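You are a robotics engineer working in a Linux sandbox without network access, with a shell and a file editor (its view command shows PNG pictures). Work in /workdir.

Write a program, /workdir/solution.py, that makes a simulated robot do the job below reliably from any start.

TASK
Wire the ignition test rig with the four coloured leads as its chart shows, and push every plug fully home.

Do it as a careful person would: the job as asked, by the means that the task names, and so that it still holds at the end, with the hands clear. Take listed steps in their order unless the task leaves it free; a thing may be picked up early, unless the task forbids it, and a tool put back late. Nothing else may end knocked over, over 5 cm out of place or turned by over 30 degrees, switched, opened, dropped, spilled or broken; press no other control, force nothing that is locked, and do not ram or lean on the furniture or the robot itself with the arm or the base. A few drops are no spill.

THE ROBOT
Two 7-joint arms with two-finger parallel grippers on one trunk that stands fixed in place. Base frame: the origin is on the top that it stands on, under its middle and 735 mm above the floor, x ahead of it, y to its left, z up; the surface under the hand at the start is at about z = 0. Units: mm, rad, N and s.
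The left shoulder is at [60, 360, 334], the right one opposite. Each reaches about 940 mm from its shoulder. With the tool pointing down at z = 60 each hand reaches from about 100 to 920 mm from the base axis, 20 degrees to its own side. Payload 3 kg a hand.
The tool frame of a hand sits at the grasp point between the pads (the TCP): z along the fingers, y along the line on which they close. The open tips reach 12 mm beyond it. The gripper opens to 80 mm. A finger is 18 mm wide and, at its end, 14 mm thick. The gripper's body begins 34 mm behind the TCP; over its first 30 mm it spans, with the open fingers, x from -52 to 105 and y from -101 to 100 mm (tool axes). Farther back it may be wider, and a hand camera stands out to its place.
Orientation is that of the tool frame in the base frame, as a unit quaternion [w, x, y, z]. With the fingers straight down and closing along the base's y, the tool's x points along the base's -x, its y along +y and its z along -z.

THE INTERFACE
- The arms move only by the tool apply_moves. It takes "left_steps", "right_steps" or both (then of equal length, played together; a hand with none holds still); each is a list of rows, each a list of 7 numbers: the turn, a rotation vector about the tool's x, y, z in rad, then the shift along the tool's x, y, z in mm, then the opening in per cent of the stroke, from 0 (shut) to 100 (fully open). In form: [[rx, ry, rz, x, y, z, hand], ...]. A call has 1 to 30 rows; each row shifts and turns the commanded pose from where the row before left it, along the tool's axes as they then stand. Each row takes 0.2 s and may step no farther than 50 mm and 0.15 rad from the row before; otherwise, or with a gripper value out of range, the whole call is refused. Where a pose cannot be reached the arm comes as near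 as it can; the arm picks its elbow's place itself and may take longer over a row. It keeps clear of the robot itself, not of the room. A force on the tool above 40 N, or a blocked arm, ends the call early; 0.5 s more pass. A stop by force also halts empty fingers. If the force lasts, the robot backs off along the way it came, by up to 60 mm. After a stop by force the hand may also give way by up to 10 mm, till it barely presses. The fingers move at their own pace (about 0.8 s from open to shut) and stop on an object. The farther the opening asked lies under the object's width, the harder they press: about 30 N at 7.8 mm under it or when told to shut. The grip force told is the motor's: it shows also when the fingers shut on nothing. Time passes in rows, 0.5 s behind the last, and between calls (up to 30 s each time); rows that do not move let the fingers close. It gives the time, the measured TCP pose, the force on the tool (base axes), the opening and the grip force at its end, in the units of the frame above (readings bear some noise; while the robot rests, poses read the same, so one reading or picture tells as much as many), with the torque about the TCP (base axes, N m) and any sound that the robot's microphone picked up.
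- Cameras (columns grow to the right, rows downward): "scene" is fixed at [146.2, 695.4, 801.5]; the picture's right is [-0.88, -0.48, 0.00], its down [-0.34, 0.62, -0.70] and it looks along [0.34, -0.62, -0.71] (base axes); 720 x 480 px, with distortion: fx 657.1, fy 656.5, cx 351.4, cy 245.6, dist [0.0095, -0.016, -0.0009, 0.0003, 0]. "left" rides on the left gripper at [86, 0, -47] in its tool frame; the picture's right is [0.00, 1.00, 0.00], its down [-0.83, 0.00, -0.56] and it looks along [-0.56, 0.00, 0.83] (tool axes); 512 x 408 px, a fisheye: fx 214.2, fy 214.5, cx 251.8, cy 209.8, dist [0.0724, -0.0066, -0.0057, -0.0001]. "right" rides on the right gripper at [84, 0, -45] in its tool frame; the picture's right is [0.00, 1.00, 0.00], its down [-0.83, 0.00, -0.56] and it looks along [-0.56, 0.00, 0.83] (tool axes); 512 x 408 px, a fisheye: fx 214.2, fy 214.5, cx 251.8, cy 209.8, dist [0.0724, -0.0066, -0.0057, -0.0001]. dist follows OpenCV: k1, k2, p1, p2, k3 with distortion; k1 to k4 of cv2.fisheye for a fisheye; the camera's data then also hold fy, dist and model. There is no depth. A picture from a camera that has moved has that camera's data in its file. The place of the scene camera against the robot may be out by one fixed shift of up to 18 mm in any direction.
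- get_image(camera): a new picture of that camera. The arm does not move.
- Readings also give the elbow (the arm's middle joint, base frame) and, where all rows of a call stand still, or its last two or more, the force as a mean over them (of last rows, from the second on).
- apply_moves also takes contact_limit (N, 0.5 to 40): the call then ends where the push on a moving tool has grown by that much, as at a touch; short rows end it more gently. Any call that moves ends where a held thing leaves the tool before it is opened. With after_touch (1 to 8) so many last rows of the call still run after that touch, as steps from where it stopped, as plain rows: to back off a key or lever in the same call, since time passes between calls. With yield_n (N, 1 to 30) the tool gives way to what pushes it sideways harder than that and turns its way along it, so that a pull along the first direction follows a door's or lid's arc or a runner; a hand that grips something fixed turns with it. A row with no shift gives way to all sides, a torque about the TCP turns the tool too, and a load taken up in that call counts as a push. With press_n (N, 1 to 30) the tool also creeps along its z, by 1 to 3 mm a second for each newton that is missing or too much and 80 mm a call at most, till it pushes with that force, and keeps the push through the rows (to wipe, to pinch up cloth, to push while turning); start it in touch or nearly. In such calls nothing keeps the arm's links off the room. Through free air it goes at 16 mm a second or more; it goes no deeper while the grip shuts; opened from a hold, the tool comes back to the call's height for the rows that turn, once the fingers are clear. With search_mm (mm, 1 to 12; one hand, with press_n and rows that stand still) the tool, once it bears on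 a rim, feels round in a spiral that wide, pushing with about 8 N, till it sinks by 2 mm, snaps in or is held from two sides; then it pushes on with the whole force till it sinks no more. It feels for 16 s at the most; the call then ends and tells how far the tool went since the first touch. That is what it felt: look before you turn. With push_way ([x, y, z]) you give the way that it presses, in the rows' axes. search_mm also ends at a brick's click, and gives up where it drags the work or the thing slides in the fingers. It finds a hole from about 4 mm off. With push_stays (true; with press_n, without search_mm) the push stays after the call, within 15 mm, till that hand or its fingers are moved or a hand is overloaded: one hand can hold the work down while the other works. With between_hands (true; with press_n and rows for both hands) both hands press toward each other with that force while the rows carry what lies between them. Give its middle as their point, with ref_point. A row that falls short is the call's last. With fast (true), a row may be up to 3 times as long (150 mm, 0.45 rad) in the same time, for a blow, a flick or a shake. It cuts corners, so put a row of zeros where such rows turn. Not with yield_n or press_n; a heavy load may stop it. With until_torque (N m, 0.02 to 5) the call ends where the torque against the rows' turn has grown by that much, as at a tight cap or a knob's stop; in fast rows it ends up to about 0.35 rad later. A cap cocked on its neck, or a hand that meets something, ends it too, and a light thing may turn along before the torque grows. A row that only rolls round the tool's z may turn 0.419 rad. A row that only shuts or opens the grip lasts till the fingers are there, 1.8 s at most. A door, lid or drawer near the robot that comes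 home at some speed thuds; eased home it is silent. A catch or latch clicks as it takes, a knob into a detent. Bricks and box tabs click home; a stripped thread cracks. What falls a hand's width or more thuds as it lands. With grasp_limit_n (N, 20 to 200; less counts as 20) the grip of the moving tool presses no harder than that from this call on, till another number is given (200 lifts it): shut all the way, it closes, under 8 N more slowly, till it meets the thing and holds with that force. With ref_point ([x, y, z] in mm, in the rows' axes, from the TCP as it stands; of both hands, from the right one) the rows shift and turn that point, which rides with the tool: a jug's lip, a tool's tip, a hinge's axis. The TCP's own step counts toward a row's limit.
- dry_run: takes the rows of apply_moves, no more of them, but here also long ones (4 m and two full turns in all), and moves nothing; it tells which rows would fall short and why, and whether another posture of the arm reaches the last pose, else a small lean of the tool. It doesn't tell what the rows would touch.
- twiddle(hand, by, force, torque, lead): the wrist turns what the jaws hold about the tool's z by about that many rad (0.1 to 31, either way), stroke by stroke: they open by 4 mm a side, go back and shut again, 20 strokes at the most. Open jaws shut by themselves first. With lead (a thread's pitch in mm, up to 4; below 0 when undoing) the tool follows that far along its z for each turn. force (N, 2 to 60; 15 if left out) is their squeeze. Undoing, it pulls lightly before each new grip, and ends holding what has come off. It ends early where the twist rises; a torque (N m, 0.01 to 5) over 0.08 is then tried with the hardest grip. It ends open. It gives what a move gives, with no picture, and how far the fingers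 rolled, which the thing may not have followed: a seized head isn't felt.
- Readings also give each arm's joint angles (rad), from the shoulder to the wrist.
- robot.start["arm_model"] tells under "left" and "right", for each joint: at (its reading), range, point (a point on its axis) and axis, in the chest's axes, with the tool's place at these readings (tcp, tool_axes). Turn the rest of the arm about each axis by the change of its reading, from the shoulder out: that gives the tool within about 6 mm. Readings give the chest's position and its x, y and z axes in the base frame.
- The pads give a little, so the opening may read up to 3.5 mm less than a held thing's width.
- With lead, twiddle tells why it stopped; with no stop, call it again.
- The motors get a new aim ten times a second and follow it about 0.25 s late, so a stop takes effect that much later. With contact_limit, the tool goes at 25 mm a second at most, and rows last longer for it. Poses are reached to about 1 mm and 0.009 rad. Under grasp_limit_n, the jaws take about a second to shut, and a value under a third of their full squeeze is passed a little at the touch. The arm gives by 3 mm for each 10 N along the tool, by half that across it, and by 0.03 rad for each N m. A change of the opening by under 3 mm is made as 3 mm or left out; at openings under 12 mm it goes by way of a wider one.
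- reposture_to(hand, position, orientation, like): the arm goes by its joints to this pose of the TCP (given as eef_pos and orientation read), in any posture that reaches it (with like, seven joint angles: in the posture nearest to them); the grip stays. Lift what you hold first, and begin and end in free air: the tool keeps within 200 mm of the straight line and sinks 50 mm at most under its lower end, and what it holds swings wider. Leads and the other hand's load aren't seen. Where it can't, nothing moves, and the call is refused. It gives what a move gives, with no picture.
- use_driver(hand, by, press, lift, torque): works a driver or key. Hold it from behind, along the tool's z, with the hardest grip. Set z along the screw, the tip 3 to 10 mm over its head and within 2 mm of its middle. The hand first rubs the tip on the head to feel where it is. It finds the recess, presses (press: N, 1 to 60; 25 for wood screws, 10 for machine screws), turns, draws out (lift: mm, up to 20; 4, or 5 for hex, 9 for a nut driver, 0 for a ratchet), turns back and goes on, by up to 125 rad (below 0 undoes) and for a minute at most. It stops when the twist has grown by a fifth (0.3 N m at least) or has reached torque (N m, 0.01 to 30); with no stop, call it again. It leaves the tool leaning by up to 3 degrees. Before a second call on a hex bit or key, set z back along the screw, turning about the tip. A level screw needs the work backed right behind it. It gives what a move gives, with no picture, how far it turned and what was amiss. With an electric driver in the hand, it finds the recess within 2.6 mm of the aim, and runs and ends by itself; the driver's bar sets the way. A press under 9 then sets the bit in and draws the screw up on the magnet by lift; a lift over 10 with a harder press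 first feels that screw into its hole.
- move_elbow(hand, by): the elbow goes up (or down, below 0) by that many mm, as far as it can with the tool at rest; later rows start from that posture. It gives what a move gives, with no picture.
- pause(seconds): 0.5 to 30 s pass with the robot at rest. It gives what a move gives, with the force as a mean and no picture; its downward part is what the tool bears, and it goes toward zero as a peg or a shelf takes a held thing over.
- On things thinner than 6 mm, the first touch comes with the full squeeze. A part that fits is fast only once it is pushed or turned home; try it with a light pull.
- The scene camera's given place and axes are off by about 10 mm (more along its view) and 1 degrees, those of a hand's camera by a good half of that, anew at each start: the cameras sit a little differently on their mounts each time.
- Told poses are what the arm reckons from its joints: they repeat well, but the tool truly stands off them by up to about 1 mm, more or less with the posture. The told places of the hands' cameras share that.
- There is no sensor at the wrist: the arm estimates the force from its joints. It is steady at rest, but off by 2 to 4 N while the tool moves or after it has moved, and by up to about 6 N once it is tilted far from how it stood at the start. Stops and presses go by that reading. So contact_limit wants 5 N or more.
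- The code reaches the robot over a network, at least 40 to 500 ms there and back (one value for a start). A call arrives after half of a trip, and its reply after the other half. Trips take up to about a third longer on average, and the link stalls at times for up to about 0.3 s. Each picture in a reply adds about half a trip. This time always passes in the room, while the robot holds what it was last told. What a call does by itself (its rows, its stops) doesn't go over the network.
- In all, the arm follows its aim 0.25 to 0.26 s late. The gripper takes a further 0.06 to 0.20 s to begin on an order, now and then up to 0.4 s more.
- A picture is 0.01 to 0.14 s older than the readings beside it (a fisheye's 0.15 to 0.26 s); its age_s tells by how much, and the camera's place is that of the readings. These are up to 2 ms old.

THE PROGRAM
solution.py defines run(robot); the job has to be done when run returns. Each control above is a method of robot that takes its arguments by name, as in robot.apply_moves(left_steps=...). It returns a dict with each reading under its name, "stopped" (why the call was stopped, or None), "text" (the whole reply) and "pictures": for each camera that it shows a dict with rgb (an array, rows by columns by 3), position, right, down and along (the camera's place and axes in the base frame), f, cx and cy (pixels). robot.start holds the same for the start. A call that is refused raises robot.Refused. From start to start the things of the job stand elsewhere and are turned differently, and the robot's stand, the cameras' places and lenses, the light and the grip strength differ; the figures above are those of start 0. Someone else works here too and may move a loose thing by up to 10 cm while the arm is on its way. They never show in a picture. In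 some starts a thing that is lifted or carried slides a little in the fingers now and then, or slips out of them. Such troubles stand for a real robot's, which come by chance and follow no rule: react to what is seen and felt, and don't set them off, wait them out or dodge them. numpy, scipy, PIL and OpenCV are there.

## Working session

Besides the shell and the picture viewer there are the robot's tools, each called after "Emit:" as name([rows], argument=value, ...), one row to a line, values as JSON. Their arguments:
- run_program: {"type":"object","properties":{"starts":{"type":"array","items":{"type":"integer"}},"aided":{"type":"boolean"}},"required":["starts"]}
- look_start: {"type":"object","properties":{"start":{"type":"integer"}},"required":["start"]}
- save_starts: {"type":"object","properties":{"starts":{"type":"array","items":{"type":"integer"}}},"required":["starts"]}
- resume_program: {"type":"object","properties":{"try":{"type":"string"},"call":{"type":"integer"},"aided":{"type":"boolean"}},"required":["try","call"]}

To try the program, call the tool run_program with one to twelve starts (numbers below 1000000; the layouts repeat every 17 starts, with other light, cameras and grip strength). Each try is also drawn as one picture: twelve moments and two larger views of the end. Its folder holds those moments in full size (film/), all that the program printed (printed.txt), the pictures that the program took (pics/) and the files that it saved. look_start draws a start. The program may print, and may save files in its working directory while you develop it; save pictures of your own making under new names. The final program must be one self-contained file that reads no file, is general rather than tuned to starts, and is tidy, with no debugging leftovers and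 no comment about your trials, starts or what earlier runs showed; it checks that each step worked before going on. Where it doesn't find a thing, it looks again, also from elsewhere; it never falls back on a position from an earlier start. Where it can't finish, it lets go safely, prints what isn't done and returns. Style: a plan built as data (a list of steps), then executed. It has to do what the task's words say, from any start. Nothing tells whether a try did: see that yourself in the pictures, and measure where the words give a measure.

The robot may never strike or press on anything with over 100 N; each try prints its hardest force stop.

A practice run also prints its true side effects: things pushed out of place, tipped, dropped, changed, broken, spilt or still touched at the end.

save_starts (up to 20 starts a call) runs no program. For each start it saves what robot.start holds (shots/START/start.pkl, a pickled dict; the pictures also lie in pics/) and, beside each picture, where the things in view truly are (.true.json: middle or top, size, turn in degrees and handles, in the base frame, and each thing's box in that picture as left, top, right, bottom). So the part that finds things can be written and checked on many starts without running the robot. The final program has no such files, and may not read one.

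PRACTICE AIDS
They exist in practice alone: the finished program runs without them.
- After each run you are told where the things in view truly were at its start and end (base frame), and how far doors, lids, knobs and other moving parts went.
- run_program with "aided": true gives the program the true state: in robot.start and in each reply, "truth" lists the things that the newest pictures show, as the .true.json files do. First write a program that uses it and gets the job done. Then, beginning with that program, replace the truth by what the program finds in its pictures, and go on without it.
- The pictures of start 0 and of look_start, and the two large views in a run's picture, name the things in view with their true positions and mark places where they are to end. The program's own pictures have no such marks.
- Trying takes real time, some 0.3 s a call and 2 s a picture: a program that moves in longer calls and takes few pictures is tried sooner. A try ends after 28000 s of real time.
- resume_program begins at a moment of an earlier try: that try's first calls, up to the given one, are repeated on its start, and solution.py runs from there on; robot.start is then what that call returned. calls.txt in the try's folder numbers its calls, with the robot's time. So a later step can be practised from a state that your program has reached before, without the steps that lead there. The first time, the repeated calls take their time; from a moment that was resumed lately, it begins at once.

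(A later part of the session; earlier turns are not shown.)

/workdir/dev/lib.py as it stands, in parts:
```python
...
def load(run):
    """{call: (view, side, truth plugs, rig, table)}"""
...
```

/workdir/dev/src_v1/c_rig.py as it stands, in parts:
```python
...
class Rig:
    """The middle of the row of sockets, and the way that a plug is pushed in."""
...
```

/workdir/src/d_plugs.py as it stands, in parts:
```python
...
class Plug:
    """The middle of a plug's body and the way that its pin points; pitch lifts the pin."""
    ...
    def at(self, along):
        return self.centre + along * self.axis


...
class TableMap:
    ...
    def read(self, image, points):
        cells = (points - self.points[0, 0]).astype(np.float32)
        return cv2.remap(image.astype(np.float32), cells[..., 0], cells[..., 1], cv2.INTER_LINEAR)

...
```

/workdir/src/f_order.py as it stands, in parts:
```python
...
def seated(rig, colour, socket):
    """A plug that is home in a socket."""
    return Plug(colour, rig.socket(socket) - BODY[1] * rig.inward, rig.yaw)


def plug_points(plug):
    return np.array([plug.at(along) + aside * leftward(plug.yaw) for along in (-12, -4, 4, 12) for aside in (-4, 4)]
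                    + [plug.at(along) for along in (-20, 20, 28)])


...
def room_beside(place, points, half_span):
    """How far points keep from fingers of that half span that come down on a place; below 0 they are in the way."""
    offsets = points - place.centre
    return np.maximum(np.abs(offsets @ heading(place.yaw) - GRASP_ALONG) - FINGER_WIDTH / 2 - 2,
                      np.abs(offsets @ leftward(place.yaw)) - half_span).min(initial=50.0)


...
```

```bash
cd /workdir; cat src/e_arm.py src/f_order.py src/h_run.py dev/wrap.py dev/lib.py dev/t10.py dev/sum.sh
```

```text
# ---------------------------------------------------------------- the arms

SNAG_FORCE = 14.0


class Trouble(Exception):
    """Something didn't come off, or isn't where it should be."""


class Arm:
    """One arm with its camera. It keeps the commanded pose, from which the rows of a move are reckoned."""

    def __init__(self, robot, side):
        self.robot, self.side = robot, side
        self.sign = 1 if side == "left" else -1
        self.shoulder = np.add(robot.start["arm_model"][side]["point"][1], robot.start["chest position"])
        self.opening, self.snapped = STROKE, False
        self.mount, self.rig, self.table = np.zeros(6), None, None  # all as this hand's camera has them
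        self._read(robot.start)
        self.aim = self.position, self.axes

    def _read(self, reply):
        w, x, y, z = reply[f"{self.side}_orientation"]
        self.axes = Rotation.from_quat([x, y, z, w]).as_matrix()
        self.position = np.array(reply[f"{self.side}_eef_pos"], float)
        self.force = np.array(reply[f"{self.side}_contact_force"], float)
        self.joints = np.array(reply[f"{self.side}_joint angles"], float)
        self.width = reply[f"{self.side}_grip_width"]
        self.snapped |= re.search(r"heard:.*snap", reply["text"]) is not None

    def _play(self, motions, **options):
        """Play rows of turn and shift; returns why they were stopped, or None."""
        rows = [[*map(float, motion), 100.0 * self.opening / STROKE] for motion in motions]
        for first in range(0, len(rows), 30):
            try:
                reply = self.robot.apply_moves(**{f"{self.side}_steps": rows[first:first + 30]}, **options)
            except self.robot.Refused as refusal:
                self.aim = self.position, self.axes
                raise Trouble(f"a move was refused: {refusal}") from refusal
            self._read(reply)
            if reply["stopped"] or "press_n" in options:
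                self.aim = self.position, self.axes
                return reply["stopped"]
        return None

    def push(self, position, axes=None, step=40.0, **options):
        """Go straight toward a pose, whatever is met on the way; returns why the move was stopped, or None."""
        start, start_axes = self.aim
        axes = start_axes if axes is None else axes
        turn = Rotation.from_matrix(start_axes.T @ axes).as_rotvec()
        count = int(np.ceil(max(1.0, np.linalg.norm(position - start) / step, np.linalg.norm(turn) / 0.13)))
        motions = [[*turn / count, *(position - start) @ start_axes @ Rotation.from_rotvec(turn * row / count).as_matrix() / count]
                   for row in range(count)]
        self.aim = position, axes
        return self._play(motions + [np.zeros(6)] * 2, **options)

    def move(self, position, axes=None, step=40.0, within=2.5, **options):
        """Go straight to a pose through free air, and once more if the hand comes to rest beside it."""
        axes = self.aim[1] if axes is None else axes
        for _ in range(2):
            stopped = self.push(position, axes, step, **options)
            miss = np.linalg.norm(self.position - position)
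            twisted = Rotation.from_matrix(axes.T @ self.axes).magnitude() > 0.04
            if stopped:
                raise Trouble(f"the {self.side} hand was {stopped}")
            if miss < within and not twisted:
                return
            self.aim = self.position, self.axes if twisted else axes
        if miss > 4.0 or twisted:
            raise Trouble(f"the {self.side} hand can't reach {position.round()}")

    def rise(self, height):
        """Go straight up, unless the hand is that high already, and stop if a cord has caught on it."""
        if self.position[2] < height - 3:
            self.move(level(self.aim[0], height), step=10.0, contact_limit=SNAG_FORCE)

    def grip(self, opening):
        self.opening = opening
        self._play([np.zeros(6)] * 3)

    def feel_in(self, way, force, search):
        """Press along a way and feel round in a spiral till what is held sinks in."""
        self._play([np.zeros(6)] * 5, press_n=force, push_way=list(map(float, way @ self.aim[1])), search_mm=search)

    def reach(self, point):
        return np.linalg.norm((point - self.shoulder)[:2])

    def look(self):
        return View(self.robot.get_image(camera=self.side)["pictures"][self.side], self.mount)


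# ---------------------------------------------------------------- the order of the moves

LYING, WIRED = 0, 1  # a plug's state in a plan; higher numbers stand for the spots where it may be set aside
CORD_POINTS = 48
ASIDE_DEPTH = -60.0
ASIDE_COST, DRAG_COST = 0.4, 1.5
# How far a loose plug swings out as its lead's other plug goes a mm ahead, goes a mm away and turns a rad toward it.
SWING = np.array([0.0035, 0.0047, 0.6])


def seated(rig, colour, socket):
    """A plug that is home in a socket."""
    return Plug(colour, rig.socket(socket) - BODY[1] * rig.inward, rig.yaw)


def plug_points(plug):
    return np.array([plug.at(along) + aside * leftward(plug.yaw) for along in (-12, -4, 4, 12) for aside in (-4, 4)]
                    + [plug.at(along) for along in (-20, 20, 28)])


def cord_points(left, right):
    """The cord from a lead's left plug to its right one, bent as little as its length allows."""
    start, end = left.at(SLEEVE[0]), right.at(SLEEVE[0])
    share = (np.arange(CORD_POINTS) + 0.5) / CORD_POINTS
    even = left.yaw + np.pi + share * (np.pi + wrap(right.yaw - left.yaw))
    waves = np.sin(np.pi * share[:, None] * np.arange(1, 6)) / np.arange(1, 6)
    bends = np.zeros(5)
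    for _ in range(12):
        links = np.array([np.cos(even + waves @ bends), np.sin(even + waves @ bends)]) * CORD_LENGTH / len(share)
        slope = np.array([-links[1], links[0]]) @ waves
        wanted = (end - start)[:2] - links.sum(axis=1) + slope @ bends
        bends += 0.6 * (slope.T @ np.linalg.solve(slope @ slope.T + 20 * np.eye(2), wanted) - bends)
    heights = np.interp(share, [0.05, 0.45, 0.55, 0.95], [start[2], 2.0, 2.0, end[2]])
    return np.column_stack([start[:2] + np.cumsum(links.T, axis=0), heights])


def cord_end(points, end, length):
    """So much of a lead's cord, seen from above, from its left (0) or right (1) plug on."""
    return points[:CORD_POINTS, :2][::1 - 2 * end][:round(CORD_POINTS * length / CORD_LENGTH)]


def room_beside(place, points, half_span):
    """How far points keep from fingers of that half span that come down on a place; below 0 they are in the way."""
    offsets = points - place.centre
    return np.maximum(np.abs(offsets @ heading(place.yaw) - GRASP_ALONG) - FINGER_WIDTH / 2 - 2,
                      np.abs(offsets @ leftward(place.yaw)) - half_span).min(initial=50.0)


def room_over(plug, points):
    """How far points keep from lying across a plug's body and pin."""
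    offsets = points - plug.centre
    along = offsets @ heading(plug.yaw)
    return np.max([BODY[0] - 2 - along, along - PIN_TIP, np.abs(offsets @ leftward(plug.yaw)) - 7], axis=0).min(initial=50.0)


def plug_room(plug, points):
    """How far points keep from getting between the fingers, or hooking the pin, when a plug is taken."""
    return min(room_over(plug, points), room_beside(plug, points, (FINGER_ROOM + FINGER_THICKNESS) / 2))


def hindrance(plug, points):
    """The cost of taking or laying down a plug among these points; the fingers are thicker higher up."""
    room = min(room_over(plug, points), room_beside(plug, points, FINGER_ROOM / 2 + FINGER_THICKNESS + 0.3 * points[:, 2]))
    return np.logaddexp(0.0, -room / 4.0)


def plan_moves(rig, chart, lying, covers, wired, aside_costs):
    """The moves that wire the loose plugs while no cord comes to lie on a plug that still waits.

    lying gives for each socket its loose plug, covers the colours of the cords that lie across that plug's cord.
    A move is (socket, spot to set its plug aside on, or None to wire it).
    """
    leads = [ends for ends in (tuple(s for s, own in enumerate(chart) if own == colour) for colour in COLOURS)
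             if all(end in lying or end in wired for end in ends)]
    lead_of = {end: ends for ends in leads for end in ends}
    places = {socket: [lying.get(socket), seated(rig, chart[socket], socket)]
              + [Plug(chart[socket], rig.at(ASIDE_DEPTH, SOCKET_SIDE[socket] + shift, PLUG_RADIUS), rig.yaw)
                 for shift in range(-56, 57, 14)] for socket in lead_of}
    first = tuple(LYING if socket in lying and socket in lead_of else WIRED for socket in range(len(chart)))

    def swung(plug, side, mate, state):
        """A loose left (side 1) or right (side -1) plug, once its lead's other plug has got into a state."""
        before, after = places[mate][first[mate]], places[mate][state]
        shift = after.centre - before.centre
        swing = SWING @ [shift @ rig.inward, -side * shift @ rig.left, side * wrap(after.yaw - before.yaw)]
        return moved(plug, [0, 0, 0, side * np.clip(swing, -0.4, 1.2), 0])

    @lru_cache(maxsize=None)
    def shape(ends, states):
        """A lead's two plugs, all points along it, and the cost of its being crossed over or drawn out."""
        plugs = [swung(lying[end], side, *mate) if state == LYING else places[end][state]
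                 for end, state, side, mate in zip(ends, states, (1, -1), zip(ends[::-1], states[::-1]))]
        span = plugs[0].centre - plugs[1].centre
        strain = np.logaddexp(0.0, (35 - span @ rig.left) / 8.0) + (max(0.0, np.linalg.norm(span) - 150) / 90) ** 2
        return plugs, np.vstack([cord_points(*plugs), *map(plug_points, plugs)]), strain

    @lru_cache(maxsize=None)
    def hindered(socket, own_states, ends, states):
        """What one lead adds to the cost of handling a plug: by being in the fingers' way, and by being dragged along."""
        (plugs, own, _), end = shape(lead_of[socket], own_states), lead_of[socket].index(socket)
        if socket in ends:
            return hindrance(plugs[end], plug_points(plugs[1 - end]))
        other = shape(ends, states)[1]
        on_top = own_states[end] == LYING and (chart[ends[0]] in covers[socket] or states != (first[ends[0]], first[ends[1]]))
        drags = on_top and any(state != WIRED and cdist(cord_end(own, end, 80), cord_end(other, index, 140)).min() < 8
                               for index, state in enumerate(states))
        return hindrance(plugs[end], other) + DRAG_COST * drags

    def handling(socket, state):
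        own_states = tuple(state[end] for end in lead_of[socket])
        return sum(hindered(socket, own_states, ends, (state[ends[0]], state[ends[1]])) for ends in leads)

    queue, done = [(0.0, 0.0, first, ())], set()
    while True:
        _, cost, state, moves = heapq.heappop(queue)
        loose = [socket for socket, own in enumerate(state) if own != WIRED]
        if not loose:
            return [(socket, None if to == WIRED else places[socket][to]) for socket, to in moves]
        if state in done:
            continue
        done.add(state)
        may_set_aside = len(done) < 12000
        for rank, socket in enumerate(loose):
            taken = cost + handling(socket, state) + 0.002 * rank
            for to in range(WIRED, len(places[socket]) if state[socket] == LYING and may_set_aside else WIRED + 1):
                after = (*state[:socket], to, *state[socket + 1:])
                states = tuple(after[end] for end in lead_of[socket])
                total = taken + shape(lead_of[socket], states)[2]
                if to != WIRED:
                    total += handling(socket, after) + aside_costs[socket] + 0.1 * (WIRED not in states)
                heapq.heappush(queue, (total + 0.02 * (len(loose) - (to == WIRED)), total, after, (*moves, (socket, to))))


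def run(robot):
    job = Job(robot)
    for _ in range(MOST_PLANS):
        plan = job.make_plan()
        if not plan:
            break
        if not job.carry_out(plan) and not job.carry_out([("let_go",)]):
            job.carry_out([("shake_off",)])
    if job.arm:
        job.carry_out([("park", job.arm.side)])
    print(f"not done: {', '.join(job.undone())}" if job.undone() else "all plugs are home")




# ======== development instrumentation
import pickle as _pickle, traceback as _tb
np.set_printoptions(precision=2, suppress=True, linewidth=200)
_log = open('log.txt', 'w'); _state = {'n': 0, 'truth': None, 't': 0}
def _fmt(a):
    if isinstance(a, Plug): return f'<{a.colour[0]} {a.centre.round(1)} {np.degrees(a.yaw):.1f} {np.degrees(a.pitch):.1f}>'
    if isinstance(a, (View, TableMap, Arm)): return type(a).__name__
    if isinstance(a, np.ndarray) and a.size > 12: return 'array'
    if isinstance(a, float): return f'{a:.2f}'
    if isinstance(a, (tuple, list)): return '(' + ', '.join(map(_fmt, a)) + ')'
    if isinstance(a, dict): return '{' + ', '.join(f'{k}:{_fmt(v)}' for k, v in a.items()) + '}'
    return str(a).replace('\n', '')
def _w(*a): _log.write(f"[{_state['n']} {_state['t']:.0f}s] " + ' '.join(map(_fmt, a)) + '\n'); _log.flush()
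Job.note = lambda self, *a: _w('  note', *a)
class _Proxy:
    def __init__(s, r): s._r = r; s.start = r.start; s.Refused = r.Refused
    def __getattr__(s, name):
        f = getattr(s._r, name)
        def call(**kw):
            r = f(**kw); _state['n'] += 1; _state['t'] = r.get('time_s', _state['t'])
            if name == 'get_image':
                _state['truth'] = r.get('truth')
                _w('   picture', kw['camera'], ' '.join(f"{t['name'][0]}{[int(v) for v in t['centre']]}{(t['yaw']+270)%360-180:.0f}/{t['tilt']}".replace(' ', '') for t in (r.get('truth') or []) if 'plug' in t['name']))
            else:
                h = kw.get('hand') or ('left' if 'left_steps' in kw else 'right')
                if f'{h}_eef_pos' in r: _w('    ', name[:5], h[0], r[f'{h}_eef_pos'], 'F', r[f'{h}_contact_force'], 'w', r[f'{h}_grip_width'], 'j', np.round(r[f'{h}_joint angles'], 1), 'e', int(r[f'{h}_elbow'][1]), 'STOP ' + r['stopped'] if r['stopped'] else '')
                extra = [l for l in r['text'].split('\n') if not l.startswith(('left_', 'right_', 'chest', 'time_s', 'stopped', 'truth'))and 'joints allow' not in l]
                if extra: _w('     TEXT', ' | '.join(extra)[:200])
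            return r
        return call
def _trace(cls, name):
    f = getattr(cls, name)
    def g(self, *a, **k):
        if name not in _QUIET: _w('>', name, *a)
        try: r = f(self, *a, **k)
        except Trouble as e:
            _w('!', name, e); raise
        if r is not None and not isinstance(r, (Arm, TableMap)): _w('<', name, r)
        if name == 'survey': _w('lying', self.lying, self.wired, self.home, {k: v for k, v in self.covers.items() if v})
        if name in ('grasp', 'line_up'): _w('held', self.held, self.bias)
        if name == 'calibrate': _pickle.dump({s: (a.mount, a.rig and (a.rig.x, a.rig.y, a.rig.yaw), a.table) for s, a in self.arms.items()}, open('cal.pkl', 'wb')); _w('cal', self.arm.mount, self.arm.rig)
        return r
    setattr(cls, name, g)
_QUIET = ('fit',)
for _n in list(vars(Job)):
    if not _n.startswith('_') and callable(getattr(Job, _n)) and _n not in ('note', 'use', 'use_for', 'table_map', 'in_hand', 'amount', 'seated', 'holds_plug', 'look_from', 'look_down_on', 'carry_out', 'undone'): _trace(Job, _n)
_fit = fit_plug
def fit_plug(view, amount, start, spread, held=False):
    r = _fit(view, amount, start, spread, held); _w('    fit', start, r); return r
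_run = run
def run(robot):
    try: _run(_Proxy(robot))
    except Exception: _w(_tb.format_exc()); raise
import glob,pickle,time,sys
import numpy as np
from PIL import Image
exec(compile(''.join(open(f).read() for f in sorted(glob.glob('/workdir/src/[a-y]_*.py'))),'all','exec'))
np.set_printoptions(precision=2,suppress=True,linewidth=170)
STARTS=[1,2,3,4,5,6,8,11,12,14,15,27]
def draw(v,plugs,centre,half=45,z=4,img=None,held=False):
    c=np.round(centre).astype(int); a=np.clip(v.rgb*1.3 if img is None else np.repeat(img[...,None]*200,3,2),0,255).astype(np.uint8)
    a=cv2.copyMakeBorder(a,half,half,half,half,0)[c[1]:c[1]+2*half,c[0]:c[0]+2*half]; a=cv2.resize(a,None,fx=z,fy=z,interpolation=cv2.INTER_CUBIC)
    for p in plugs:
        for _,px,_ in rim(v,p,held):
            for q in px: cv2.circle(a,tuple(((q-c+half+.5)*z-.5).round().astype(int)),0,(255,255,255),-1)
    return a[::-1,::-1].copy()
def sheet(ims,n,path='pics/m.png'):
    ims=ims+[ims[0]*0]*(-len(ims)%n)
    Image.fromarray(np.vstack([np.hstack(ims[i:i+n]) for i in range(0,len(ims),n)])).save(path)
def tool(rd,h):
    q=rd[h+'_orientation']; return np.array(rd[h+'_eef_pos']),Rotation.from_quat([*q[1:],q[0]]).as_matrix()
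import json,re
sys.path.insert(0,'/workdir/dev')
from show import files as _files
def load(run):
    """{call: (view, side, truth plugs, rig, table)}"""
    cal=pickle.load(open(f'runs/{run}/cal.pkl','rb')); out={}
    T={int(l[1:].split()[0]):l for l in open(f'runs/{run}/log.txt') if '   picture' in l}
    names={c[0]:c for c in COLOURS}
    for n,f in _files(run).items():
        side='left' if 'left' in f else 'right'; d=json.load(open(f[:-4]+'.json')); d['rgb']=np.array(Image.open(f).convert('RGB'))
        tr=[]
        for c,x,y,z,yaw in re.findall(r'([yrbg])\[(-?\d+),(-?\d+),(-?\d+)\](-?\d+)/',T[n]):
            a=np.radians(float(yaw)); tr.append(Plug(names[c],np.array([x,y,z],float)-3*heading(a),a))
        out[n]=(View(d,cal[side][0]),side,tr,Rig(*cal[side][1]),cal[side][2])
    return out
def flat(v,g,z=6,half=(130,300),depth=-100,gain=1.5):
    pts=grid(g.at(depth,0,z),-g.left,-g.inward,half[1],half[0],1.0)
    return np.clip(v.sample(v.project(pts))*gain,0,255).astype(np.uint8), lambda p:(np.stack([half[1]-g.local(q:=np.array([v.meet(v.project(a),UP*z,UP) for a in np.atleast_2d(p)]))[1],half[0]+depth-g.local(q)[0]],1)).round().astype(int)
exec(open('/workdir/dev/lib.py').read())
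class A: pass
chart='yellow yellow red blue red blue green green'.split()
for run in sys.argv[1:]:
    run,_,sel=run.partition(':'); D=load(run)
    for n in sorted(D):
        v,side,tr,g,tab=D[n]
        if not (v.position[2]>260 and n>30) or sel and str(n) not in sel.split(','): continue
        j=Job.__new__(Job); j.arm=A(); j.arm.rig=g; j.arm.table=tab; j.chart=chart; j.home=set(); j.look_from=lambda *a: v
        j.survey(); t=time.time()
        mv=plan_moves(g,chart,j.lying,j.covers,j.wired,[.4]*8)
        print(run,n,{k:v for k,v in j.covers.items() if v},' '.join(f'{s}' if p is None else f'{s}>{p.centre[1]:.0f}' for s,p in mv),f'{time.time()-t:.1f}s')
#!/bin/bash
# sum.sh RUNPREFIX: one line per event
for d in /workdir/runs/$1_start*; do echo "== $(basename $d)"; grep -E "> (wire|set_aside|seat|pull_clear|inspect)|! (take|wire|seat|set_aside|inspect|let_go|survey|calibrate|park)|heard|< gap|STOP|Traceback" $d/log.txt | sed -E 's/ +TEXT heard: / /; s/\[([0-9]+) [0-9]+s\]/\1/; s/ +apply.*STOP/ STOP/; s/< gap/g/' | cut -c1-90 | uniq | tr '\n' ';' | sed 's/; */; /g'; echo; done
```

```bash
cd /workdir; cat src/c_rig.py; cat dev/show.py dev/flat.py; ls runs | tail -40
```

```text
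# ---------------------------------------------------------------- the rig and its chart

@dataclass
class Rig:
    """The middle of the row of sockets, and the way that a plug is pushed in."""
    x: float
    y: float
    yaw: float

    @property
    def inward(self):
        return heading(self.yaw)

    @property
    def left(self):
        return leftward(self.yaw)

    def at(self, depth, side, height):
        return np.array([self.x, self.y, height]) + depth * self.inward + side * self.left

    def socket(self, index):
        return self.at(0.0, SOCKET_SIDE[index], SOCKET_HEIGHT)

    def local(self, points):
        """Depth behind the sockets' face and distance to the left."""
        offset = np.asarray(points) - [self.x, self.y, 0.0]
        return offset @ self.inward, offset @ self.left


def find_rig(view):
    """The rig, by the row of white labels on its terminal blocks; None if it doesn't show."""
    step = 2.0
    depth, side = np.meshgrid(np.arange(-8, 36 + 1, step), np.arange(-262, 262 + 1, step), indexing="ij")
    on_label = np.any([np.abs(side - middle) <= half for middle, half in LABELS], axis=0)
    pattern = (on_label & (depth >= LABEL_DEPTH[0]) & (depth <= LABEL_DEPTH[1])).astype(np.float32)
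    pattern = cv2.GaussianBlur(pattern, (0, 0), 1.0)
    middle = view.position * [1, 1, 0] + [160.0, 0.0, BLOCK_HEIGHT]
    whiteness = view.rgb.min(axis=2)
    best, best_score = None, 0.6
    for yaw in np.radians(np.arange(-25, 25.1, 0.5)):
        points = grid(middle, leftward(yaw), heading(yaw), 520, 200, step)
        found = peak(cv2.matchTemplate(view.sample(view.project(points), whiteness), pattern, cv2.TM_CCOEFF_NORMED))
        if found and found[2] > best_score:
            origin = (points[0, 0] + (found[0] * step - side[0, 0]) * leftward(yaw)
                      + (found[1] * step - depth[0, 0]) * heading(yaw))
            best, best_score = Rig(origin[0], origin[1], yaw), found[2]
    return best


def ring_scores(view, points, step):
    """How well a socket's brass ring fits round each point of a raster, without its 10 mm margin."""
    rgb = view.sample(view.project(points))
    brass = (rgb[..., 0] + rgb[..., 1] - 2 * rgb[..., 2]) / (rgb.sum(axis=2) + 0.3 * rgb.mean() + 5)
    radius = np.linalg.norm(grid(np.zeros(2), *np.eye(2), 10.0, 10.0, step), axis=2)
    ring = ((radius > RING_RADII[0]) & (radius < RING_RADII[1])).astype(np.float32)
    return cv2.matchTemplate(cv2.GaussianBlur(brass, (0, 0), 0.4 / step), cv2.GaussianBlur(ring, (0, 0), 0.9 / step),
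                             cv2.TM_CCOEFF_NORMED)


def find_row(view, rig):
    """The shift that lays the whole row of sockets onto the rings in a view."""
    step, reach = 1.0, 28
    span = int(SOCKET_SIDE.max())
    best, best_score = np.zeros(3), 0.0
    for depth in np.arange(-28.0, 28.1, 2.0):
        points = grid(rig.at(depth, 0.0, SOCKET_HEIGHT), rig.left, UP, span + reach + 10, reach + 10, step)
        scores = np.clip(ring_scores(view, points, step), 0, 1) ** 3
        found = peak(sum(scores[:, span + int(side):span + int(side) + 2 * reach + 1] for side in SOCKET_SIDE))
        if found and found[2] > best_score:
            best, best_score = depth * rig.inward + (found[0] - reach) * rig.left + (found[1] - reach) * UP, found[2]
    return best


def find_ring(view, rig, expected, reach=4.0):
    """The pixel of a socket's middle within reach of where it is expected, or None."""
    step = 0.25
    if not view.shows(view.project(grid(expected, rig.left, UP, 8.0, 8.0, 8.0))).all():
        return None
    found = peak(ring_scores(view, grid(expected, rig.left, UP, 10 + reach, 10 + reach, step), step))
    if found is None or found[2] < 0.78:
        return None
    return view.project(expected + (found[0] * step - reach) * rig.left + (found[1] * step - reach) * UP)


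def calibrate(views, rig):
    """Fit the camera's mount and the rig's place to the rings in several views: (mount, rig) or None."""
    seen = []
    for view in views:
        shift = find_row(view, rig)
        rings = {index: find_ring(view, rig, rig.socket(index) + shift) for index in range(len(SOCKET_SIDE))}
        rings = {index: pixel for index, pixel in rings.items() if pixel is not None}
        if len(rings) >= 2:
            seen.append((view, rings))
    if len(seen) < 4:
        return None
    spread = np.array([4.0, 4.0, 10.0, 0.007, 0.007, 0.007])

    def misfit(values):
        trial = Rig(*values[6:])
        errors = [view.remount(values[:6]).project([trial.socket(index) for index in rings]) - list(rings.values())
                  for view, rings in seen]
        return np.concatenate([np.concatenate(errors).ravel(), 0.6 * values[:6] / spread])

    fit = least_squares(misfit, [0, 0, 0, 0, 0, 0, rig.x, rig.y, rig.yaw], loss="soft_l1", f_scale=0.6,
                        x_scale=[*spread, 4.0, 4.0, 0.007])
    if np.median(np.abs(fit.fun[:-6])) > 0.7:
        return None
    return fit.x[:6], Rig(*fit.x[6:])


def read_chart(view, rig):
    """The colours of the chart's terminals from left to right; None unless each colour shows twice."""
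    step = 1.0
    points = grid(rig.at(CHART_DEPTH, 0.0, CHART_HEIGHT), -rig.left, -UP, 200, 30, step)
    rgb = view.sample(view.project(points))
    paper = np.percentile(rgb.reshape(-1, 3), 70, axis=0)
    rgb = cv2.GaussianBlur(rgb / paper, (0, 0), 2.5)
    tint = np.ptp(rgb, axis=2)
    strength = tint.max(axis=0)
    colours = []
    for col in np.flatnonzero((strength == cv2.dilate(strength[None], np.ones((1, 31)))[0]) & (strength > 0.15)):
        red, green, blue = rgb[np.argmax(tint[:, col]), col]
        hue = np.degrees(np.arctan2(np.sqrt(3) * (green - blue), 2 * red - green - blue))
        colours.append(min(zip(COLOURS, (50, 0, -140, 135)), key=lambda c: abs((hue - c[1] + 180) % 360 - 180))[0])
    return colours if sorted(colours) == sorted(COLOURS * 2) else None


"""show.py "RUN:calls RUN:calls" [crop] [zoom]: the program's pictures by call number, upright"""
import sys,glob,re,numpy as np
from PIL import Image, ImageDraw
def files(run):
    F=sorted((int(m[1]),f) for f in glob.glob(f'runs/{run}/pics/*.png') if (m:=re.search(r'(\d+)_(left|right)\.png',f)) and int(m[1])>0)
    C=[int(l[1:].split()[0]) for l in open(f'runs/{run}/log.txt') if '   picture' in l]
    return dict(zip(C[::-1],[f for _,f in F][::-1]))
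if __name__=='__main__':
    crop=eval(sys.argv[2]) if len(sys.argv)>2 else (56,40,456,408); z=float(sys.argv[3]) if len(sys.argv)>3 else .8
    F=[]
    for spec in sys.argv[1].split():
        run,sel=spec.split(':'); S=set()
        for part in sel.split(','):
            a=[int(v) for v in part.split('-')]; S|=set(range(a[0],a[-1]+1))
        F+=[(f"{run.split('start')[1]}:{i}",f) for i,f in sorted(files(run).items()) if i in S]
    w,h=int((crop[2]-crop[0])*z),int((crop[3]-crop[1])*z); n=max(1,1600//w)
    W=Image.new('RGB',(w*min(n,len(F)),h*((len(F)+n-1)//n)))
    for k,(i,f) in enumerate(F):
        a=np.array(Image.open(f).convert('RGB'))[::-1,::-1].astype(float); a=255*(a/255)**0.8
        im=Image.fromarray(a.astype(np.uint8)).crop(crop).resize((w,h),Image.BICUBIC); ImageDraw.Draw(im).text((3,3),str(i),fill=(255,255,0))
        W.paste(im,(w*(k%n),h*(k//n)))
    W.save('pics/m.png'); print([f[0] for f in F])
"""flat.py RUN first last side: survey views, flattened"""
exec(open('/workdir/dev/lib.py').read())
ims=[]
for spec in sys.argv[1:]:
    run,a,b,sd=spec.split(':'); D=load(run)
    for n in sorted(D):
        v,side,tr,g,tab=D[n]
        if v.position[2]>200 and int(a)<=n<=int(b):
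            pts=grid(g.at(-90,float(sd),6),-g.left,-g.inward,190,120,1.0); im=np.clip(v.sample(v.project(pts))*1.5,0,255).astype(np.uint8)
            cv2.putText(im,str(n),(3,230),0,.5,(255,255,0)); ims.append(im)
sheet(ims[:16],4)
007_start11
007_start2
007_start3
007_start4
007_start6
008_start4
009_start0
009_start1
009_start2
009_start3
009_start4
009_start5
010_start10
010_start11
010_start6
010_start7
010_start8
010_start9
011_start12
011_start13
011_start14
011_start15
011_start16
012_start6
013_start11
013_start19
013_start31
013_start6
014_start17
014_start21
014_start23
014_start24
014_start25
014_start26
014_start28
014_start32
014_start36
014_start44
014_start45
014_start48
```

```bash
cd /workdir; dev/sum.sh 014 | grep -A1 start25 | cut -c1-3500; python3 dev/flat.py 014_start25:0:420:0
```

```text
== 014_start25
33 > wire 2; 54 snap; 68 > wire 1; 92 snap; 107 > wire 0; 132 snap; 145 > set_aside 4 <r [355.   43.4   6. ] -0.0 0.0>; 164 > wire 3; 189 snap; 203 > wire 4; 206 ! take the leads don't lie as planned; 206 ! wire the leads don't lie as planned; 206 > wire 4; 229 snap; 243 > wire 7; 269 snap; 282 > wire 5; 285 ! take the leads don't lie as planned; 285 ! wire the leads don't lie as planned; 285 > wire 5; 319 snap; 325 > wire 6; 328 ! take the leads don't lie as planned; 328 ! wire the leads don't lie as planned; 328 > wire 6; 335 STOP stopped in row 4 (left hand): the force on the tool changed by as much as was ask; 336 ! take something lies under the fingers; 336 ! wire something lies under the fingers; 341 > wire 6; 343 > pull_clear <g [391.2 -74.3   6. ] -31.4 -0.0> TableMap array {}; 345 STOP stopped in row 8 (left hand): the force on the tool changed by as much as was ask; 345 ! take the left hand was stopped in row 8 (left hand): the force on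 the tool changed b; 345 ! wire the left hand was stopped in row 8 (left hand): the force on the tool changed b; 350 > wire 6; 356 STOP stopped in row 3 (left hand): the force on the tool changed by as much as was ask; 356 ! take the left hand was stopped in row 3 (left hand): the force on the tool changed b; 356 ! wire the left hand was stopped in row 3 (left hand): the force on the tool changed b; 361 > wire 6; 363 > pull_clear <g [391.5 -73.    6. ] -31.2 0.0> TableMap array {}; 365 STOP stopped in row 8 (left hand): the force on the tool changed by as much as was ask; 365 ! take the left hand was stopped in row 8 (left hand): the force on the tool changed b; 365 ! wire the left hand was stopped in row 8 (left hand): the force on the tool changed b; 370 > wire 6; 376 STOP stopped in row 4 (left hand): the force on the tool changed by as much as was ask; 376 ! take the left hand was stopped in row 4 (left hand): the force on the tool changed b; 376 ! wire the left hand was stopped in row 4 (left hand): the force on the tool changed b; 381 > wire 6; 383 > pull_clear <g [391.1 -73.2   6. ] -30.8 0.0> TableMap array {}; 385 STOP stopped in row 8 (left hand): the force on the tool changed by as much as was ask; 385 ! take the left hand was stopped in row 8 (left hand): the force on the tool changed b; 385 ! wire the left hand was stopped in row 8 (left hand): the force on the tool changed b; 390 > wire 6; 397 STOP stopped in row 4 (left hand): the force on the tool changed by as much as was ask; 398 ! take something lies under the fingers; 398 ! wire something lies under the fingers; 404 > wire 6; 406 > pull_clear <g [391.1 -72.6   6. ] -30.6 0.0> TableMap array {}; 408 STOP stopped in row 8 (left hand): the force on the tool changed by as much as was ask; 408 ! take the left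 hand was stopped in row 8 (left hand): the force on the tool changed b; 408 ! wire the left hand was stopped in row 8 (left hand): the force on the tool changed b; 413 > wire 6; 420 STOP stopped in row 4 (left hand): the force on the tool changed by as much as was ask; 421 ! take something lies under the fingers; 421 ! wire something lies under the fingers; 427 > wire 6; 429 > pull_clear <g [391.1 -72.6   6. ] -30.0 0.0> TableMap array {}; 431 STOP stopped in row 8 (left hand): the force on the tool changed by as much as was ask; 431 ! take the left hand was stopped in row 8 (left hand): the force on the tool changed b; 431 ! wire the left hand was stopped in row 8 (left hand): the force on the tool changed b; 436 > inspect; 
```

View /workdir/pics/m.png

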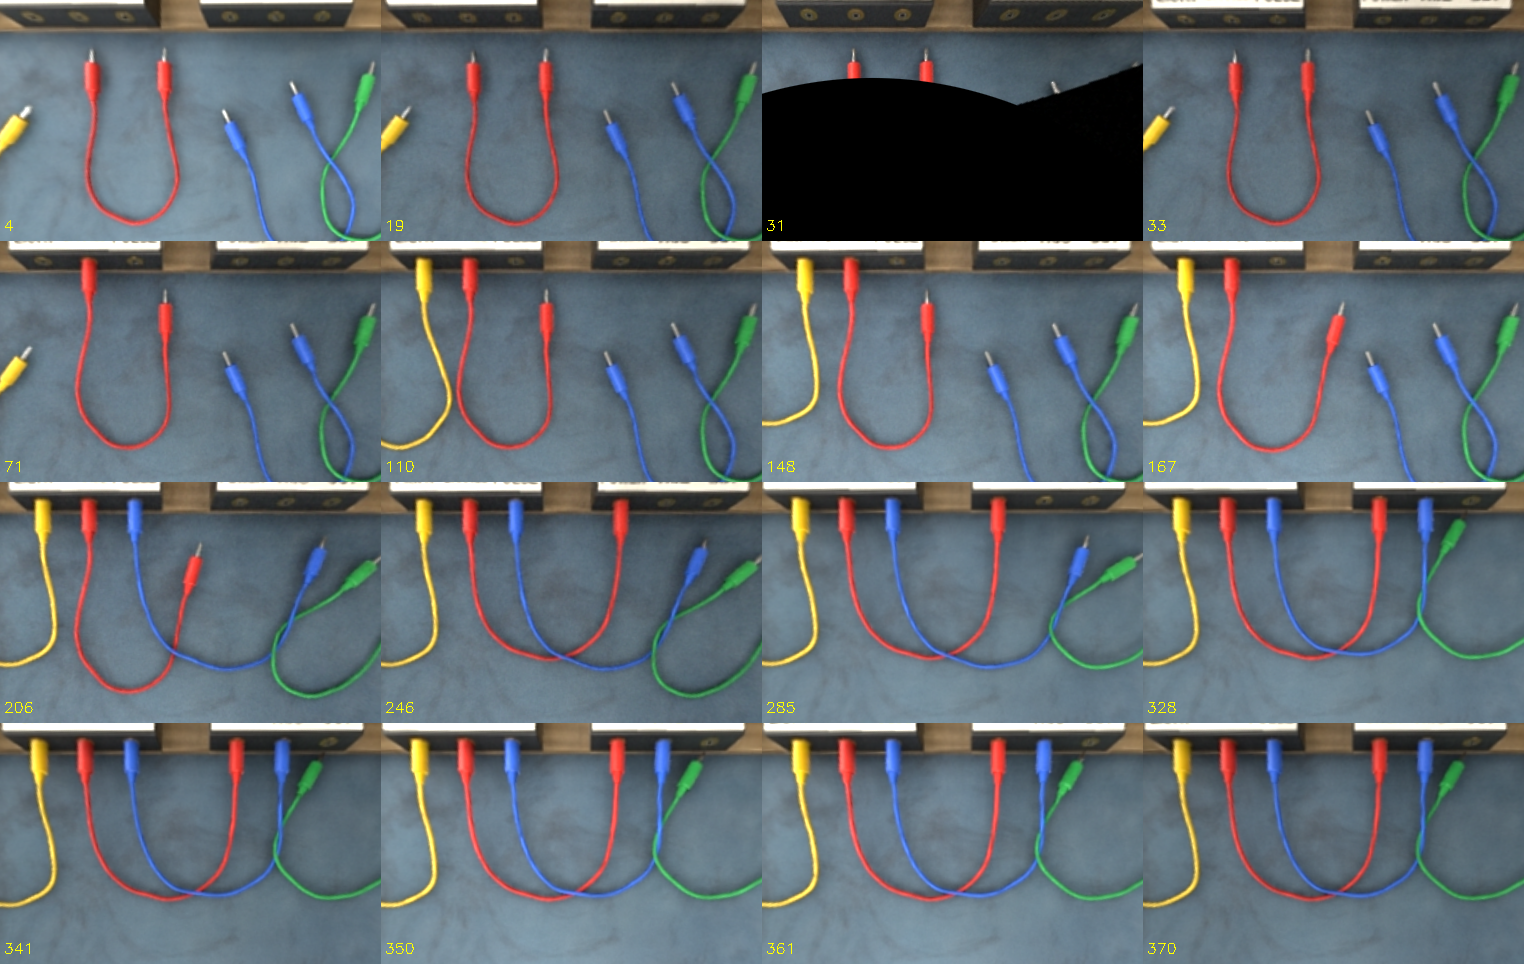

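```bash
cd /workdir; cat > dev/room.py <<'E'
exec(open('/workdir/dev/lib.py').read())
chart='yellow yellow red blue red blue green green'.split()
rows=[]
for run in sorted(glob.glob('runs/009*')+glob.glob('runs/01[0-9]*')):
    try: cal=pickle.load(open(run+'/cal.pkl','rb'))
    except: continue
    g=Rig(*cal['left'][1]); L=open(run+'/log.txt').read().split('\n'); wired=set()
    for i,l in enumerate(L):
        if '] lying' in l:
            m=re.search(r'\} (set\(\)|\{[\d, ]*\}) ',l); wired=eval(m[1])
        m=re.search(r'\[(\d+) .*> grasp (\d) <\w \[(.*?)\] (\S+)',l)
        if m:
            p=Plug('x',np.array(m[3].split(),float),np.radians(float(m[4])))
            if not wired: continue
            W=[seated(g,'x',s) for s in wired]
            pts=np.vstack([plug_points(w) for w in W]+[[w.at(a) for w in W for a in (-30,-40)]])
            r=room_beside(p,pts,11+26)
            out=''
            for k in L[i+1:i+40]:
                if '! grasp' in k: out=k.split('! grasp')[1][:50]; break
                if '] held' in k: break
            if r<4: rows.append((round(r,1),run[5:],m[1],out))
for r in sorted(rows): print(*r)
E
python3 dev/room.py; grep -c "> pull_clear" runs/009*/log.txt runs/01*/log.txt | grep -v ":0"; python3 -c "
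import pickle,glob
s=pickle.load(open(glob.glob('/workdir/shots/*/start.pkl')[0],'rb')); print(s['arm_model']['left']['range'], s['arm_model']['right']['range'])"
```

```text
-6.0 014_start25 372  the left hand was stopped in row 4 (left hand): t
-6.0 014_start25 415  something lies under the fingers
-5.8 014_start25 392  something lies under the fingers
-5.6 014_start25 352  the left hand was stopped in row 3 (left hand): t
-5.1 014_start25 330  something lies under the fingers
-3.5 013_start11 376 
2.1 011_start13 216 
2.7 014_start32 168 
3.6 011_start16 349 
4.0 014_start45 375 
runs/010_start11/log.txt:1
runs/013_start11/log.txt:2
runs/014_start25/log.txt:5
runs/014_start28/log.txt:1
runs/014_start45/log.txt:1
[[-2.86234, 2.86234], [-1.72788, 1.72788], [-2.86234, 2.86234], [0.10472, 3.03687], [-2.86234, 2.86234], [-0.57596, 3.12414], [-3.64774, 2.07694]] [[-2.86234, 2.86234], [-1.72788, 1.72788], [-2.86234, 2.86234], [0.10472, 3.03687], [-2.86234, 2.86234], [-0.57596, 3.12414], [-3.64774, 2.07694]]
```

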